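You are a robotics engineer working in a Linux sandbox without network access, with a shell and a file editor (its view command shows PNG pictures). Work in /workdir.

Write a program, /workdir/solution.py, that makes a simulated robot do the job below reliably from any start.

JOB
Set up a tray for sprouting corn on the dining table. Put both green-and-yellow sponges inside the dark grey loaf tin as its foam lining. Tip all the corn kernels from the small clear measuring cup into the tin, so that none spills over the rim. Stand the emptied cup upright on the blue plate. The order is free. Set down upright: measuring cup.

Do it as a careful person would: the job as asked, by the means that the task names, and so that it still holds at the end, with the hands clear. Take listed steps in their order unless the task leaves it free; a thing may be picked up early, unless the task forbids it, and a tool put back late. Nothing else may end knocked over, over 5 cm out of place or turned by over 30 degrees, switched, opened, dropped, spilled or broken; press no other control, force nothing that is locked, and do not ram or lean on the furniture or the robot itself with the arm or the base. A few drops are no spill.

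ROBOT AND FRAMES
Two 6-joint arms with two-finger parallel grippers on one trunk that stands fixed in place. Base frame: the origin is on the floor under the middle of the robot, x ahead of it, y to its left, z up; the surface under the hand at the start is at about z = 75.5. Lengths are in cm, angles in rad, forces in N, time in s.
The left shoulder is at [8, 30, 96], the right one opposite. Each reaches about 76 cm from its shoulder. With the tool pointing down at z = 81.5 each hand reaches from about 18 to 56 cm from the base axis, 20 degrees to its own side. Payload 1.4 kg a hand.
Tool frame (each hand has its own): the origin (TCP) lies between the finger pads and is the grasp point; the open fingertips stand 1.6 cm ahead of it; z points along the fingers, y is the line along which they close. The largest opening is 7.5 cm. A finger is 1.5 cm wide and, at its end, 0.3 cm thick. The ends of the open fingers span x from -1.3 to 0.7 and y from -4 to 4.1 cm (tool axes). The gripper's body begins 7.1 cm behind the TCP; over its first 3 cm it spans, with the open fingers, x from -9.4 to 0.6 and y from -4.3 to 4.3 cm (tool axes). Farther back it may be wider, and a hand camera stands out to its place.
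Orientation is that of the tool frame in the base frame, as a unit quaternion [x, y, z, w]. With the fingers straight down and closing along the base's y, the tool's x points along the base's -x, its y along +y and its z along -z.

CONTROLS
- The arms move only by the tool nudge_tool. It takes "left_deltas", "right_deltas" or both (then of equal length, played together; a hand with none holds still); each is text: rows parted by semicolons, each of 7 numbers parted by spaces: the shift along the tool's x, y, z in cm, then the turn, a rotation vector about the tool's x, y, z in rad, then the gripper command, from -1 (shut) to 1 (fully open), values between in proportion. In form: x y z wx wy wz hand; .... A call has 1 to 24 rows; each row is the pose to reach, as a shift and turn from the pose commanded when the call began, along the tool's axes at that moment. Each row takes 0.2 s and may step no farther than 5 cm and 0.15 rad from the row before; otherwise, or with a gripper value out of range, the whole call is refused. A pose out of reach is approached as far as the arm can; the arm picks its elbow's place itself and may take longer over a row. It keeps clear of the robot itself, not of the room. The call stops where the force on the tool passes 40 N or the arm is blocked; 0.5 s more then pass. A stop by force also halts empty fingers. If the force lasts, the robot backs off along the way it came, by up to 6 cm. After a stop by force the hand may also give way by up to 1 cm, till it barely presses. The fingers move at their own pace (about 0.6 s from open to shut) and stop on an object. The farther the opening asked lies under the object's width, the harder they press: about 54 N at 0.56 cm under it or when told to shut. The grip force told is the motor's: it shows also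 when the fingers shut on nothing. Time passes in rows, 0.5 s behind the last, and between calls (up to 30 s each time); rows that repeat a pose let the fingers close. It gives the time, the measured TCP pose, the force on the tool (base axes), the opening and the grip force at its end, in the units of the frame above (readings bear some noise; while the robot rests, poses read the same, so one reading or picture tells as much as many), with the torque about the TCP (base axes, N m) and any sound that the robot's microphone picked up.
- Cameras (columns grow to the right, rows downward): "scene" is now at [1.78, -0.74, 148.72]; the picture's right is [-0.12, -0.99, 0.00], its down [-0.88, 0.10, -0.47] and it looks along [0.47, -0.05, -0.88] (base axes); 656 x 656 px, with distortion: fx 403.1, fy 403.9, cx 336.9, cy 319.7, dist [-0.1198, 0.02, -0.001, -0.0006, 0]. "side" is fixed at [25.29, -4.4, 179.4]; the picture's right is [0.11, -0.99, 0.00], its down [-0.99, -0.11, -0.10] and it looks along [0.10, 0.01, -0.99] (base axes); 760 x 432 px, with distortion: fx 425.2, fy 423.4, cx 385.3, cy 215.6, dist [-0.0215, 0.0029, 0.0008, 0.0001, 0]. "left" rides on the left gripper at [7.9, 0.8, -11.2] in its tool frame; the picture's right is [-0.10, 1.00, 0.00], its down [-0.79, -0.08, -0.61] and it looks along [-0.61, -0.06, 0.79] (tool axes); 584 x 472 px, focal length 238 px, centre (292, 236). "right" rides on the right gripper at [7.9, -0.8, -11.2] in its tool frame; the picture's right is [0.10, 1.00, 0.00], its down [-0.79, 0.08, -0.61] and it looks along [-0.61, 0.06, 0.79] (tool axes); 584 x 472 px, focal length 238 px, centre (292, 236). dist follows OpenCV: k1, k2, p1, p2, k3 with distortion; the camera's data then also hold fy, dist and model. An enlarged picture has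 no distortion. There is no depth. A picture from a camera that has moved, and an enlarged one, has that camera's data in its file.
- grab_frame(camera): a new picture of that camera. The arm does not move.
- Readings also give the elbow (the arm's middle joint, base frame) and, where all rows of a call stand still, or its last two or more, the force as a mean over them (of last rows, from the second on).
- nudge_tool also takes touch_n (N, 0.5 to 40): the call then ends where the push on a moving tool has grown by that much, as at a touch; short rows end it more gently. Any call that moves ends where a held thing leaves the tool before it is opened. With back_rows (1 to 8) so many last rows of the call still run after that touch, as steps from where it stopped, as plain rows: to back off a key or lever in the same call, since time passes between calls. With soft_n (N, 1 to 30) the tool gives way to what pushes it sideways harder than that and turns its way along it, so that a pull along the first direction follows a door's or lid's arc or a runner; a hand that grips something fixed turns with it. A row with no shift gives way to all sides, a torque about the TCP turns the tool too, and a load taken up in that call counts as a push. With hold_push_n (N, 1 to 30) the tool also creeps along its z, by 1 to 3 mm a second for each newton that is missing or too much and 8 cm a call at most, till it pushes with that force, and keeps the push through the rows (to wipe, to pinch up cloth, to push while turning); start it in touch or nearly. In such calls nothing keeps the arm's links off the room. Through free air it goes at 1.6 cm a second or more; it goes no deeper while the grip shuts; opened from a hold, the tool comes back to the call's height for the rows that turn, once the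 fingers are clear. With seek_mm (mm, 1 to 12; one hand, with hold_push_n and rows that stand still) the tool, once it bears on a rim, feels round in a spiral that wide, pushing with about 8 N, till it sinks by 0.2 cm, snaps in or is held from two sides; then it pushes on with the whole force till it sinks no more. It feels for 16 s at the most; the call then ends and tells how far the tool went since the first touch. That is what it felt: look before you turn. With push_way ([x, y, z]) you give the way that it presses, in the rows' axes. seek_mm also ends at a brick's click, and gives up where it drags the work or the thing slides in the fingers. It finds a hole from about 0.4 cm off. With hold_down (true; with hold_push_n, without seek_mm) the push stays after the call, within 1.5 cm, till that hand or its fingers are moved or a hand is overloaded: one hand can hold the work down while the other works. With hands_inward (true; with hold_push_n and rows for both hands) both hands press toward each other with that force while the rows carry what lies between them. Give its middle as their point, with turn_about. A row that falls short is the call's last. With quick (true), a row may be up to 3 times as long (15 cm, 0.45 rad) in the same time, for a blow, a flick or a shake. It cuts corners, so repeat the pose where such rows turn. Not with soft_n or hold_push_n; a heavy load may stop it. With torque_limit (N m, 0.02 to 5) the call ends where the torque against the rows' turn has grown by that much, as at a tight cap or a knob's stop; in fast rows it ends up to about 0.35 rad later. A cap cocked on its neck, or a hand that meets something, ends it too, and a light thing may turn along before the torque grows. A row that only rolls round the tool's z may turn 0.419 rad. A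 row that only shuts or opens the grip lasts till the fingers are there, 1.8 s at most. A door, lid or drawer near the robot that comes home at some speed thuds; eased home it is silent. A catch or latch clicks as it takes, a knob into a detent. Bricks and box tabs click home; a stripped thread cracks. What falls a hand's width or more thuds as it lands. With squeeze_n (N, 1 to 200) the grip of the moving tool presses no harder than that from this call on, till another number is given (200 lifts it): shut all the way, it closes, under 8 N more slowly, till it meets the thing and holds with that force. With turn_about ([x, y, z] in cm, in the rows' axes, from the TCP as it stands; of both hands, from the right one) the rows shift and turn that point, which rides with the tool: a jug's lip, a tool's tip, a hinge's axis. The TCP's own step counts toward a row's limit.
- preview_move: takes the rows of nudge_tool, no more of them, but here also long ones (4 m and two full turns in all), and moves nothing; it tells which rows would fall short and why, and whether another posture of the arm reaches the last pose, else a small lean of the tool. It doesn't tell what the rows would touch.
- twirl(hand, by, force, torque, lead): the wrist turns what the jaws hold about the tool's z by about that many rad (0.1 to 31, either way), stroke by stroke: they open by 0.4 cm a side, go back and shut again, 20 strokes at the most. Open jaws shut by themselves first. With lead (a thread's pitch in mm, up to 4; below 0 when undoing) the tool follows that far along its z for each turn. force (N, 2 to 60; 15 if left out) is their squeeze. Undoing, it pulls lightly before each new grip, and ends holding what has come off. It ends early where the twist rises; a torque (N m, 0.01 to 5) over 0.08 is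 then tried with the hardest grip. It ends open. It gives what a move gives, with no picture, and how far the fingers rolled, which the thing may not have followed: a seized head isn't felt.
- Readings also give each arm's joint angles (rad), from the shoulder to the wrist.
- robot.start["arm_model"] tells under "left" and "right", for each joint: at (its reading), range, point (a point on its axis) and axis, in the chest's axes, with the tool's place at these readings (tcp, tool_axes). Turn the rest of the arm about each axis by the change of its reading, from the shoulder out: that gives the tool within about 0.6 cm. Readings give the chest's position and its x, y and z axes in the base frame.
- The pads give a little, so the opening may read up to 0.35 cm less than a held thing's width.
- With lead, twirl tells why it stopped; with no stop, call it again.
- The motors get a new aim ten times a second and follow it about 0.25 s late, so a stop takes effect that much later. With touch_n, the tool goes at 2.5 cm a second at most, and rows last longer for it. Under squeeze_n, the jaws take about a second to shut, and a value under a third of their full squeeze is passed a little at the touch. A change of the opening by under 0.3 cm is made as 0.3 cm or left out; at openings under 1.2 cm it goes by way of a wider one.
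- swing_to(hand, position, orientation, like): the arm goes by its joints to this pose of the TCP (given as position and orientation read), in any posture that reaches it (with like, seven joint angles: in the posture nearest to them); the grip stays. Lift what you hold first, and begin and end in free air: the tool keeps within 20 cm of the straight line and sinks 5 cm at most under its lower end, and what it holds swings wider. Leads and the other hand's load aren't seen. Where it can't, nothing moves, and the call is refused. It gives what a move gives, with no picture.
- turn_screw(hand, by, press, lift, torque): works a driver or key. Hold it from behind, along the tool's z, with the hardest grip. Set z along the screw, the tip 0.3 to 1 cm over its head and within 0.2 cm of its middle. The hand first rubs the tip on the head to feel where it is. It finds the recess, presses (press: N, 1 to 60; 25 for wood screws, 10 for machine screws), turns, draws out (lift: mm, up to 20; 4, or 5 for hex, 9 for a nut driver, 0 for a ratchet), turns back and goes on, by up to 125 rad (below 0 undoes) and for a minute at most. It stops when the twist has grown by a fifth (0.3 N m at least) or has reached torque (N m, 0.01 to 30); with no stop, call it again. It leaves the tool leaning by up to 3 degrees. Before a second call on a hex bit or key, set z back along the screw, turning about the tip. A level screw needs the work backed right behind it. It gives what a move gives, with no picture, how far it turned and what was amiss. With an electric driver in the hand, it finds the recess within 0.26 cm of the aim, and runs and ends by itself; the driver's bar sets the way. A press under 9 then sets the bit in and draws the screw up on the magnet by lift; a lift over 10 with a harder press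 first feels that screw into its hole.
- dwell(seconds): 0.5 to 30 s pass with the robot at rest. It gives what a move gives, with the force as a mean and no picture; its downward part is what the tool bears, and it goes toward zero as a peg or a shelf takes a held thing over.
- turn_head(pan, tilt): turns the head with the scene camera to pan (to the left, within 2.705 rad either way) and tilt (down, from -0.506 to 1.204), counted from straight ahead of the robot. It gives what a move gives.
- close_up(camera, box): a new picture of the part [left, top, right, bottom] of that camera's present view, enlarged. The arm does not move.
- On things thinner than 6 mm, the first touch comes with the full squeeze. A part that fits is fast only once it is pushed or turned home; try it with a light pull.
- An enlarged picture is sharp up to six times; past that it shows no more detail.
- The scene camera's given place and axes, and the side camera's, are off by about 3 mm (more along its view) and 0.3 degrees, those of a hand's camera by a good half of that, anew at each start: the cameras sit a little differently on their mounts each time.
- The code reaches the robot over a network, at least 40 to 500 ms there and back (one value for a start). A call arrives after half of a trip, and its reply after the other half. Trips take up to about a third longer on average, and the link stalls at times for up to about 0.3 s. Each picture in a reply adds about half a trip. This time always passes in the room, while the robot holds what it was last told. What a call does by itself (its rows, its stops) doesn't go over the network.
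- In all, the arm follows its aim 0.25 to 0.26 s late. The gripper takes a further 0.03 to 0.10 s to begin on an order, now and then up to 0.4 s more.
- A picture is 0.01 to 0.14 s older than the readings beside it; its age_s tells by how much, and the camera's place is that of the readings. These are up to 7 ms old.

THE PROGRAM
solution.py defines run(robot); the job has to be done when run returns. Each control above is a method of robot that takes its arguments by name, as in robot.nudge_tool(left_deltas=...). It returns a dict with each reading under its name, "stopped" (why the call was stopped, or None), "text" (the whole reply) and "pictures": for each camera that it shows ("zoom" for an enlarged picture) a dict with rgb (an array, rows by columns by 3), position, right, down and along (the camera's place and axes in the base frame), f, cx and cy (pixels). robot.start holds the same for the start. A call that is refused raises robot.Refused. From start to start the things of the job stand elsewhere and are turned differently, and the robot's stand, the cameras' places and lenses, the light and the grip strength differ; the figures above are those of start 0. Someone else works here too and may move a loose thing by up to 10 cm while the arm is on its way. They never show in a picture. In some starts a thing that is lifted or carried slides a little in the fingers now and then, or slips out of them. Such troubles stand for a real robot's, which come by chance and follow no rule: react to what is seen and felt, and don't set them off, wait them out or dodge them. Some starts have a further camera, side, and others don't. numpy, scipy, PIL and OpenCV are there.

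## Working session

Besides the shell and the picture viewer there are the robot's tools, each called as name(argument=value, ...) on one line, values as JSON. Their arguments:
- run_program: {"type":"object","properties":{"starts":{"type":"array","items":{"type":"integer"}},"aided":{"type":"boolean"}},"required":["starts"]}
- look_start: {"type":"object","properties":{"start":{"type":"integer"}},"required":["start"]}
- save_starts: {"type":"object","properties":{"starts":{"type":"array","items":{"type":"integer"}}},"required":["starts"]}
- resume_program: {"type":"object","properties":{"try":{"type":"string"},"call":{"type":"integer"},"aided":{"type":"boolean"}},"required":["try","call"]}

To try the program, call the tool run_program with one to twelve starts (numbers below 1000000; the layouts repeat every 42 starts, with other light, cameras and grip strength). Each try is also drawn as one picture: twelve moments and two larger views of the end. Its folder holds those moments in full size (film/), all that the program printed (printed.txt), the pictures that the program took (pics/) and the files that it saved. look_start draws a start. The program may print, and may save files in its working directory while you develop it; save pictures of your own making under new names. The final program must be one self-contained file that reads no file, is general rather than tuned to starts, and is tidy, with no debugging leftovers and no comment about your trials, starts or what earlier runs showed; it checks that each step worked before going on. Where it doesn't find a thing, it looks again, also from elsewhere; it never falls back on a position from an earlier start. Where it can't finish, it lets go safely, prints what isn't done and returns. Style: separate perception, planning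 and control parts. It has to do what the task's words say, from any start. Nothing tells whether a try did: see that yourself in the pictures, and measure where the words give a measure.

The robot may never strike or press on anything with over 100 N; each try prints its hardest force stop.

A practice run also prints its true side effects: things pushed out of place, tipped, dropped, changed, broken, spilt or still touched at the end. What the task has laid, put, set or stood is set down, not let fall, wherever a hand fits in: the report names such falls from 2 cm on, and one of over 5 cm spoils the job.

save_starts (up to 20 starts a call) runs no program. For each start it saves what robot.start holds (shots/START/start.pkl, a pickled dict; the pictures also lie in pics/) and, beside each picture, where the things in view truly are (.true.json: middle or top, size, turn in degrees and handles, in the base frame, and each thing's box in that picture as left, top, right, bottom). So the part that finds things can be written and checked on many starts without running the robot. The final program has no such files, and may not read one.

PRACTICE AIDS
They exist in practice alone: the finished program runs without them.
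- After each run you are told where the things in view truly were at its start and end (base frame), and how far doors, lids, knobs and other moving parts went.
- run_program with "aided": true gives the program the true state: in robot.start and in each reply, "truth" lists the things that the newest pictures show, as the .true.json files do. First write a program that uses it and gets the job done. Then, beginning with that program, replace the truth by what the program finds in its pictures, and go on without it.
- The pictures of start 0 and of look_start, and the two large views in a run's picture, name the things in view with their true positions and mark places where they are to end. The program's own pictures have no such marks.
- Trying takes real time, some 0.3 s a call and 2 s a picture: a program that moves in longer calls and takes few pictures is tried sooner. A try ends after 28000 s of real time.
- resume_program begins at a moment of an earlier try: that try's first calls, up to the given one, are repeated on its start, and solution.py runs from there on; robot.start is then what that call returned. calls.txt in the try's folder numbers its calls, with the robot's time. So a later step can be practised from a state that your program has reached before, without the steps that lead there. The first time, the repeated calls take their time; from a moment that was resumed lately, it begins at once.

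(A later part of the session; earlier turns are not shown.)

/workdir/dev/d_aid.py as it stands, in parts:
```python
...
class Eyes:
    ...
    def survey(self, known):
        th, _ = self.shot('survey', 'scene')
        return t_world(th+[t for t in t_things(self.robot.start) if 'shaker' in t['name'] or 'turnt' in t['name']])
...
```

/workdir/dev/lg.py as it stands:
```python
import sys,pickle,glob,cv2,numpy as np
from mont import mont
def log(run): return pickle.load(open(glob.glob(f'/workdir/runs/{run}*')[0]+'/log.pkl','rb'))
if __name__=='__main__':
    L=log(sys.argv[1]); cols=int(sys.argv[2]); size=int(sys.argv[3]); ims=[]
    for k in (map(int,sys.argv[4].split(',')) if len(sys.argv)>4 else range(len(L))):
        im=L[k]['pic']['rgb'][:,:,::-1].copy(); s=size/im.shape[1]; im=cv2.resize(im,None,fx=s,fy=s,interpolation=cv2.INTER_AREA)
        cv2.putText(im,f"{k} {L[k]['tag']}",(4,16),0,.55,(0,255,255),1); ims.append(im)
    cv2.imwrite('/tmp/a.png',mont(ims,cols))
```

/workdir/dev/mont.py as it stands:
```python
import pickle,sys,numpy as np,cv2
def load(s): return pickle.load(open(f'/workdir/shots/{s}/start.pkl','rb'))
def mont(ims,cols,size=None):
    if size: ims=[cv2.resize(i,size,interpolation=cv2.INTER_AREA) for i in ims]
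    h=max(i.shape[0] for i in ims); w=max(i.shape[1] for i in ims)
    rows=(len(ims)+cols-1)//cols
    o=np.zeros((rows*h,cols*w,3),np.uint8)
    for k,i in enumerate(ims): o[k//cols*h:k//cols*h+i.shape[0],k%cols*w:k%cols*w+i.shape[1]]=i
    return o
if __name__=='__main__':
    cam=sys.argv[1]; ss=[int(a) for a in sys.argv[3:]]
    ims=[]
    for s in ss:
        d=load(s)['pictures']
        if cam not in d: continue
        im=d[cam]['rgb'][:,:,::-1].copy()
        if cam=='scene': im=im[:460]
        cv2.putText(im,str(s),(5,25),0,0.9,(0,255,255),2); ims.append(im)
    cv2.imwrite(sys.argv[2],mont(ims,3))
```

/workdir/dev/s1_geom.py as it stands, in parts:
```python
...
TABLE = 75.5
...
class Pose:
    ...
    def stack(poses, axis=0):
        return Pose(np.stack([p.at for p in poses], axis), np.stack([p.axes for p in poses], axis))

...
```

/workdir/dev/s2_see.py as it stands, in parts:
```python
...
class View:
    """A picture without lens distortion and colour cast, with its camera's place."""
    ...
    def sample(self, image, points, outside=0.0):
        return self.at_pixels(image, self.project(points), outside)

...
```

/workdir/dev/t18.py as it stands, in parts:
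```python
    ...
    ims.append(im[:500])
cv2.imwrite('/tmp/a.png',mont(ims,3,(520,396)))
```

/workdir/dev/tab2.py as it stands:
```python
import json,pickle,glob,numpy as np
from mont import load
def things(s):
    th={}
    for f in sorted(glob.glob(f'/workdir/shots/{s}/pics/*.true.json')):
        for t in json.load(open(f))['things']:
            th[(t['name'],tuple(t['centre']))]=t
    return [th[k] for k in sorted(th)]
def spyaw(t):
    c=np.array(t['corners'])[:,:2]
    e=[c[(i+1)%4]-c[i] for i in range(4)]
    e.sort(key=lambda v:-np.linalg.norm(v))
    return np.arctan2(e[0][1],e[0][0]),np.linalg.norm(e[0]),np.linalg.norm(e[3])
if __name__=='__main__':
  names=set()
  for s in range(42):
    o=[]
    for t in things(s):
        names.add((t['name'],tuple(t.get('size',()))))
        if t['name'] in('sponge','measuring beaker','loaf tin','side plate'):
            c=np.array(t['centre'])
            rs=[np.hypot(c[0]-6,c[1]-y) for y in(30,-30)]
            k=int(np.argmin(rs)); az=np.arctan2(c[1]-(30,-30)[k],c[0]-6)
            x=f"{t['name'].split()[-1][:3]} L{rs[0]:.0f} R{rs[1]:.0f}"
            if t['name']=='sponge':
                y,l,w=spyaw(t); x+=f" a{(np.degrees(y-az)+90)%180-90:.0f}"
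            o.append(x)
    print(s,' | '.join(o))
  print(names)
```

run_program(starts=[3,4,5,6,9,11,17,18,24,26,34,40], aided=true)

```text
start 3: the program ran to its end; ended at 9 s after 4 calls; force stops 0; side effects: none; picture: runs/010_start3/film.png
truly, at the start (base frame, cm): sponge middle [43.9, -4.3, 77.1]; loaf tin middle [62.9, -10.0, 79.0], turned -139.0 degrees; sponge middle [75.3, 6.6, 77.1]; measuring beaker middle [52.1, -26.0, 79.3], turned 178.0 degrees; side plate middle [33.9, -18.4, 76.6], turned -135.0 degrees; salt shaker middle [62.8, -35.5, 81.5], turned -135.0 degrees; pepper shaker middle [66.5, -39.1, 81.5], turned -135.0 degrees; serving turntable middle [72.1, -29.7, 77.7], turned to -0.0 degrees (shut 0.0, open 360.0)
truly, at the end (base frame, cm): sponge middle [43.9, -4.3, 77.1]; loaf tin middle [62.9, -10.0, 79.0], turned -139.0 degrees; sponge middle [75.3, 6.6, 77.1]; measuring beaker middle [52.1, -26.0, 79.3], turned 178.0 degrees; side plate middle [33.9, -18.4, 76.6], turned -135.0 degrees
truly, parts that move: serving turntable turns from 0 (shut) to 360 (open) degrees: -0 at the start, -0 to -0 on the way, -0 at the end

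start 4: the program ran to its end; ended at 9 s after 4 calls; force stops 0; side effects: none; picture: runs/010_start4/film.png
truly, at the start (base frame, cm): sponge middle [28.0, 29.3, 77.1]; loaf tin middle [48.1, 35.7, 79.0], turned -99.0 degrees; sponge middle [58.2, 58.8, 77.1]; measuring beaker middle [52.2, 18.1, 79.3], turned 92.0 degrees; side plate middle [32.0, 11.0, 76.6], turned -90.0 degrees; salt shaker middle [64.5, 19.3, 81.5], turned -90.0 degrees; serving turntable middle [67.0, 30.0, 77.7], turned to -0.0 degrees (shut 0.0, open 360.0); pepper shaker middle [69.7, 19.3, 81.5], turned -90.0 degrees; juice glass middle [55.0, 70.0, 80.0], turned -90.0 degrees
truly, at the end (base frame, cm): sponge middle [28.0, 29.3, 77.1]; loaf tin middle [48.1, 35.7, 79.0], turned -99.0 degrees; sponge middle [58.2, 58.8, 77.1]; measuring beaker middle [52.2, 18.1, 79.3], turned 92.0 degrees; side plate middle [32.0, 11.0, 76.6], turned -90.0 degrees
truly, parts that move: serving turntable turns from 0 (shut) to 360 (open) degrees: -0 at the start, -0 to -0 on the way, -0 at the end

start 5: the program ran to its end; ended at 8 s after 4 calls; force stops 0; side effects: none; picture: runs/010_start5/film.png
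truly, at the start (base frame, cm): sponge middle [58.4, -7.2, 77.1]; loaf tin middle [57.0, -24.0, 79.0], turned -180.0 degrees; sponge middle [77.5, -29.1, 77.1]; measuring beaker middle [40.4, -27.7, 79.3], turned 94.0 degrees; side plate middle [31.0, -12.0, 76.6], turned -180.0 degrees; salt shaker middle [39.3, -44.5, 81.5], turned 180.0 degrees; pepper shaker middle [39.3, -49.7, 81.5], turned 180.0 degrees; serving turntable middle [50.0, -47.0, 77.7], turned to -0.0 degrees (shut 0.0, open 360.0)
truly, at the end (base frame, cm): sponge middle [58.4, -7.2, 77.1]; loaf tin middle [57.0, -24.0, 79.0], turned -180.0 degrees; sponge middle [77.5, -29.1, 77.1]; measuring beaker middle [40.4, -27.7, 79.3], turned 94.0 degrees; side plate middle [31.0, -12.0, 76.6], turned -180.0 degrees
truly, parts that move: serving turntable turns from 0 (shut) to 360 (open) degrees: -0 at the start, -0 to -0 on the way, -0 at the end

start 6: the program ran to its end; ended at 10 s after 4 calls; force stops 0; side effects: none; picture: runs/010_start6/film.png
truly, at the start (base frame, cm): sponge middle [42.8, 8.0, 77.1]; loaf tin middle [57.3, 2.1, 79.0], turned -135.0 degrees; sponge middle [75.8, 22.2, 77.1]; measuring beaker middle [52.2, -16.5, 79.3], turned -59.0 degrees; side plate middle [29.0, -6.6, 76.6], turned 53.0 degrees; salt shaker middle [59.3, -24.9, 81.5], turned -135.0 degrees; pepper shaker middle [62.9, -28.5, 81.5], turned -135.0 degrees; serving turntable middle [68.6, -19.1, 77.7], turned to -0.0 degrees (shut 0.0, open 360.0)
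truly, at the end (base frame, cm): sponge middle [42.8, 8.0, 77.1]; loaf tin middle [57.3, 2.1, 79.0], turned -135.0 degrees; sponge middle [75.8, 22.2, 77.1]; measuring beaker middle [52.2, -16.5, 79.3], turned -59.0 degrees; side plate middle [29.0, -6.6, 76.6], turned 53.0 degrees
truly, parts that move: serving turntable turns from 0 (shut) to 360 (open) degrees: -0 at the start, -0 to -0 on the way, -0 at the end

start 9: the program ran to its end; ended at 9 s after 4 calls; force stops 0; side effects: none; picture: runs/010_start9/film.png
truly, at the start (base frame, cm): sponge middle [31.4, 32.7, 77.1]; loaf tin middle [49.0, 37.0, 79.0], turned -90.0 degrees; sponge middle [60.6, 59.5, 77.1]; measuring beaker middle [53.4, 19.4, 79.3], turned 12.0 degrees; side plate middle [36.3, 10.0, 76.6], turned 69.0 degrees; salt shaker middle [69.5, 19.3, 81.5], turned -90.0 degrees; serving turntable middle [72.0, 30.0, 77.7], turned to -0.0 degrees (shut 0.0, open 360.0); pepper shaker middle [74.7, 19.3, 81.5], turned -90.0 degrees
truly, at the end (base frame, cm): sponge middle [31.4, 32.7, 77.1]; loaf tin middle [49.0, 37.0, 79.0], turned -90.0 degrees; sponge middle [60.6, 59.5, 77.1]; measuring beaker middle [53.4, 19.4, 79.3], turned 12.0 degrees; side plate middle [36.3, 10.0, 76.6], turned 69.0 degrees
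truly, parts that move: serving turntable turns from 0 (shut) to 360 (open) degrees: -0 at the start, -0 to -0 on the way, -0 at the end

start 11: the program ran to its end; ended at 10 s after 4 calls; force stops 0; side effects: none; picture: runs/010_start11/film.png
truly, at the start (base frame, cm): sponge middle [26.5, 44.6, 77.1]; loaf tin middle [44.0, 42.0, 79.0], turned -90.0 degrees; sponge middle [47.6, 62.4, 77.1]; measuring beaker middle [50.9, 23.2, 79.3], turned 131.0 degrees; side plate middle [30.1, 15.3, 76.6], turned 176.0 degrees; salt shaker middle [64.5, 24.3, 81.5], turned -90.0 degrees; serving turntable middle [67.0, 35.0, 77.7], turned to -0.0 degrees (shut 0.0, open 360.0); pepper shaker middle [69.7, 24.3, 81.5], turned -90.0 degrees
truly, at the end (base frame, cm): sponge middle [26.5, 44.6, 77.1]; loaf tin middle [44.0, 42.0, 79.0], turned -90.0 degrees; sponge middle [47.6, 62.4, 77.1]; measuring beaker middle [50.9, 23.2, 79.3], turned 131.0 degrees; side plate middle [30.1, 15.3, 76.6], turned 176.0 degrees
truly, parts that move: serving turntable turns from 0 (shut) to 360 (open) degrees: -0 at the start, -0 to -0 on the way, -0 at the end

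start 17: the program ran to its end; ended at 8 s after 4 calls; force stops 0; side effects: none; picture: runs/010_start17/film.png
truly, at the start (base frame, cm): sponge middle [47.4, 3.0, 77.1]; loaf tin middle [60.9, -4.7, 79.0], turned 52.0 degrees; sponge middle [73.7, 13.3, 77.1]; measuring beaker middle [50.9, -25.2, 79.3], turned -86.0 degrees; side plate middle [29.9, -11.5, 76.6], turned -141.0 degrees; salt shaker middle [59.3, -32.0, 81.5], turned -135.0 degrees; pepper shaker middle [62.9, -35.6, 81.5], turned -135.0 degrees; serving turntable middle [68.6, -26.2, 77.7], turned to -0.0 degrees (shut 0.0, open 360.0)
truly, at the end (base frame, cm): sponge middle [47.4, 3.0, 77.1]; loaf tin middle [60.9, -4.7, 79.0], turned 52.0 degrees; sponge middle [73.7, 13.3, 77.1]; measuring beaker middle [50.9, -25.2, 79.3], turned -86.0 degrees; side plate middle [29.9, -11.5, 76.6], turned -141.0 degrees
truly, parts that move: serving turntable turns from 0 (shut) to 360 (open) degrees: -0 at the start, -0 to -0 on the way, -0 at the end

start 18: the program ran to its end; ended at 9 s after 4 calls; force stops 0; side effects: none; picture: runs/010_start18/film.png
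truly, at the start (base frame, cm): sponge middle [45.5, 5.7, 77.1]; loaf tin middle [66.7, -3.3, 79.0], turned -134.0 degrees; sponge middle [79.8, 16.8, 77.1]; measuring beaker middle [50.8, -23.0, 79.3], turned 12.0 degrees; side plate middle [29.1, -13.6, 76.6], turned 39.0 degrees; salt shaker middle [59.3, -32.0, 81.5], turned -135.0 degrees; pepper shaker middle [62.9, -35.6, 81.5], turned -135.0 degrees; serving turntable middle [68.6, -26.2, 77.7], turned to -0.0 degrees (shut 0.0, open 360.0)
truly, at the end (base frame, cm): sponge middle [45.5, 5.7, 77.1]; loaf tin middle [66.7, -3.3, 79.0], turned -134.0 degrees; sponge middle [79.8, 16.8, 77.1]; measuring beaker middle [50.8, -23.0, 79.3], turned 12.0 degrees; side plate middle [29.1, -13.6, 76.6], turned 39.0 degrees
truly, parts that move: serving turntable turns from 0 (shut) to 360 (open) degrees: -0 at the start, -0 to -0 on the way, -0 at the end

start 24: the program ran to its end; ended at 8 s after 4 calls; force stops 0; side effects: none; picture: runs/010_start24/film.png
truly, at the start (base frame, cm): sponge middle [60.2, -8.9, 77.1]; loaf tin middle [57.0, -24.0, 79.0], turned -180.0 degrees; sponge middle [79.1, -32.9, 77.1]; measuring beaker middle [38.9, -31.6, 79.3], turned 127.0 degrees; side plate middle [30.6, -10.2, 76.6], turned 174.0 degrees; salt shaker middle [39.3, -44.5, 81.5], turned 180.0 degrees; pepper shaker middle [39.3, -49.7, 81.5], turned 180.0 degrees; serving turntable middle [50.0, -47.0, 77.7], turned to -0.0 degrees (shut 0.0, open 360.0)
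truly, at the end (base frame, cm): sponge middle [60.2, -8.9, 77.1]; loaf tin middle [57.0, -24.0, 79.0], turned -180.0 degrees; sponge middle [79.1, -32.9, 77.1]; measuring beaker middle [38.9, -31.6, 79.3], turned 127.0 degrees; side plate middle [30.6, -10.2, 76.6], turned 174.0 degrees
truly, parts that move: serving turntable turns from 0 (shut) to 360 (open) degrees: -0 at the start, -0 to -0 on the way, -0 at the end

start 26: the program ran to its end; ended at 9 s after 4 calls; force stops 0; side effects: none; picture: runs/010_start26/film.png
truly, at the start (base frame, cm): sponge middle [40.0, 9.7, 77.1]; loaf tin middle [63.0, 2.1, 79.0], turned -141.0 degrees; sponge middle [74.2, 18.9, 77.1]; measuring beaker middle [46.6, -20.7, 79.3], turned 7.0 degrees; side plate middle [26.6, -9.5, 76.6], turned 136.0 degrees; salt shaker middle [55.7, -28.5, 81.5], turned -135.0 degrees; pepper shaker middle [59.4, -32.1, 81.5], turned -135.0 degrees; serving turntable middle [65.1, -22.6, 77.7], turned to -0.0 degrees (shut 0.0, open 360.0)
truly, at the end (base frame, cm): sponge middle [40.0, 9.7, 77.1]; loaf tin middle [63.0, 2.1, 79.0], turned -141.0 degrees; sponge middle [74.2, 18.9, 77.1]; measuring beaker middle [46.6, -20.7, 79.3], turned 7.0 degrees; side plate middle [26.6, -9.5, 76.6], turned 136.0 degrees
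truly, parts that move: serving turntable turns from 0 (shut) to 360 (open) degrees: -0 at the start, -0 to -0 on the way, -0 at the end

start 34: the program ran to its end; ended at 9 s after 4 calls; force stops 0; side effects: none; picture: runs/010_start34/film.png
truly, at the start (base frame, cm): sponge middle [52.1, -10.6, 77.1]; loaf tin middle [57.0, -24.0, 79.0], turned -180.0 degrees; sponge middle [77.8, -35.9, 77.1]; measuring beaker middle [37.3, -32.4, 79.3], turned -85.0 degrees; side plate middle [32.7, -13.0, 76.6], turned 91.0 degrees; salt shaker middle [39.3, -44.5, 81.5], turned 180.0 degrees; pepper shaker middle [39.3, -49.7, 81.5], turned 180.0 degrees; serving turntable middle [50.0, -47.0, 77.7], turned to -0.0 degrees (shut 0.0, open 360.0)
truly, at the end (base frame, cm): sponge middle [52.1, -10.6, 77.1]; loaf tin middle [57.0, -24.0, 79.0], turned -180.0 degrees; sponge middle [77.8, -35.9, 77.1]; measuring beaker middle [37.3, -32.4, 79.3], turned -85.0 degrees; side plate middle [32.7, -13.0, 76.6], turned 91.0 degrees
truly, parts that move: serving turntable turns from 0 (shut) to 360 (open) degrees: -0 at the start, -0 to -0 on the way, -0 at the end

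start 40: the program ran to its end; ended at 9 s after 4 calls; force stops 0; side effects: none; picture: runs/010_start40/film.png
truly, at the start (base frame, cm): sponge middle [45.1, -1.8, 77.1]; loaf tin middle [60.8, -8.5, 79.0], turned -135.0 degrees; sponge middle [77.6, 3.6, 77.1]; measuring beaker middle [48.2, -21.1, 79.3], turned -19.0 degrees; side plate middle [31.8, -16.4, 76.6], turned 41.0 degrees; salt shaker middle [62.8, -35.5, 81.5], turned -135.0 degrees; pepper shaker middle [66.5, -39.1, 81.5], turned -135.0 degrees; serving turntable middle [72.1, -29.7, 77.7], turned to -0.0 degrees (shut 0.0, open 360.0)
truly, at the end (base frame, cm): sponge middle [45.1, -1.8, 77.1]; loaf tin middle [60.8, -8.5, 79.0], turned -135.0 degrees; sponge middle [77.6, 3.6, 77.1]; measuring beaker middle [48.2, -21.1, 79.3], turned -19.0 degrees; side plate middle [31.8, -16.4, 76.6], turned 41.0 degrees
truly, parts that move: serving turntable turns from 0 (shut) to 360 (open) degrees: -0 at the start, -0 to -0 on the way, -0 at the end
```

```bash
cd /workdir/dev; cat > sv.py <<'E'
import pickle,glob
def surveys():
    out={}
    for f in sorted(glob.glob('/workdir/runs/*/survey.pkl')):
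        out[f.split('/')[-2]]=pickle.load(open(f,'rb'))
    return out
E
python3 - <<'E'
from sv import *
from mont import mont
import cv2
S=surveys()
ims=[]
for k,d in list(S.items())[1:]:
    im=d['zoom']['rgb'][:,:,::-1].copy(); cv2.putText(im,k[4:],(5,25),0,0.9,(0,255,255),2); ims.append(im)
cv2.imwrite('/tmp/a.png',mont(ims,4,(440,440)))
E
```

```text
(no output)
```

View /tmp/a.png

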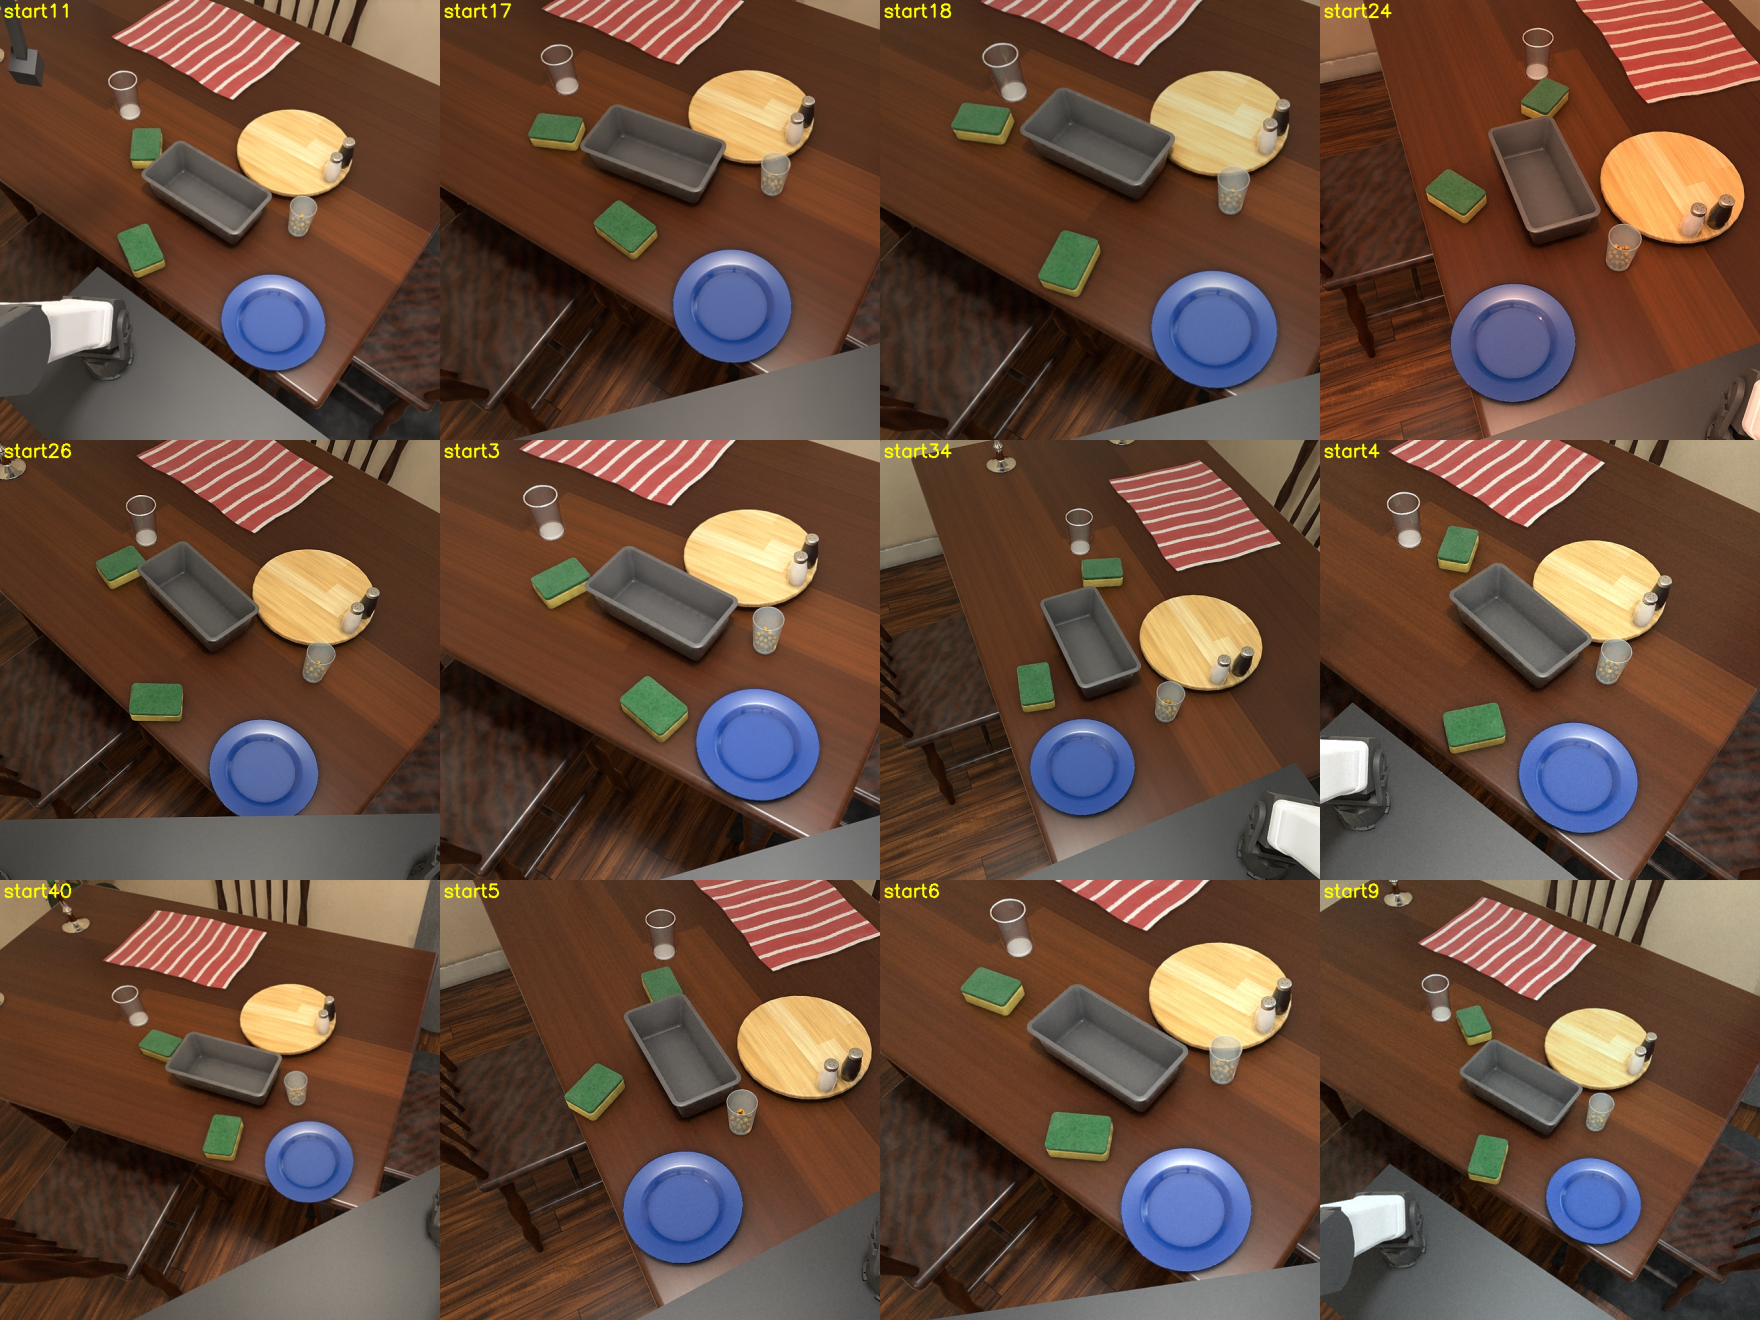

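```bash
cd /workdir/dev; cat > t19.py <<'E'
from offline import *
from sv import surveys
S=surveys(); ims=[]
for k in ('010_start11','010_start17','010_start24','010_start34'):
    d=S[k]; v=View(d['scene']); 
    x,y=np.meshgrid(np.arange(115,10,-.35),np.arange(75,-75,-.35),indexing='ij'); P=np.stack([x,y,0*x+TABLE],-1)
    rgb=v.sample(v.rgb,P); L=np.log(rgb.mean(-1)+1)
    cool=v.sample(v.cues['cool'],P)
    Ls=cv2.GaussianBlur(L,(0,0),1.0); g=np.hypot(*np.gradient(Ls))
    def gray(a,lo,hi): return np.repeat(np.clip((a-lo)/(hi-lo)*255,0,255).astype(np.uint8)[...,None],3,-1)
    ims+=[np.clip(rgb[...,::-1]*1.5,0,255).astype(np.uint8),gray(cool,-2.5,1),gray(g,0,.06)]
    print(k,v.gains)
cv2.imwrite('/tmp/a.png',mont(ims,3))
E
python3 t19.py
```

```text
010_start11 [0.97 1.   1.03]
010_start17 [0.94 1.   1.06]
010_start24 [0.83 1.04 1.2 ]
010_start34 [1.   0.99 1.01]
```

View /tmp/a.png

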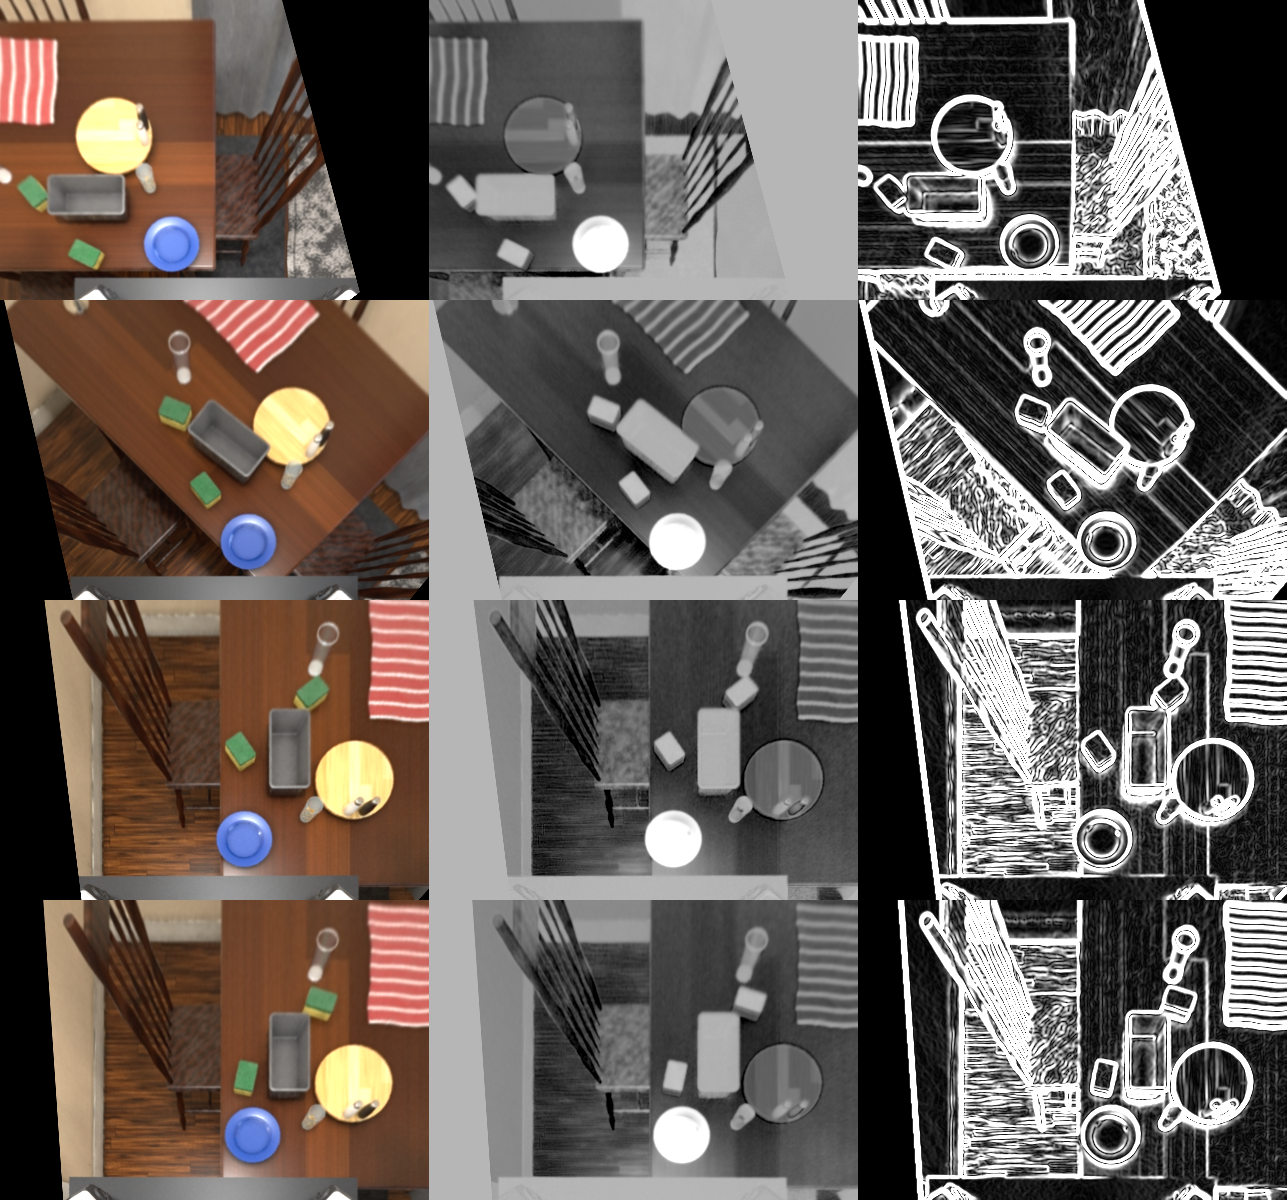

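```bash
cd /workdir/dev; python3 - <<'E'
from lg import log
from mont import mont
import cv2
a=log('007_start1'); b=log('007_start2')
ims=[e['pic']['rgb'][:,:,::-1] for e in (a[3],a[4],b[4],b[9],b[10],a[19],a[21],a[22],a[23],b[12],b[14],b[16])]
cv2.imwrite('/tmp/a.png',mont(ims,3,(500,404)))
E
```

```text
(no output)
```

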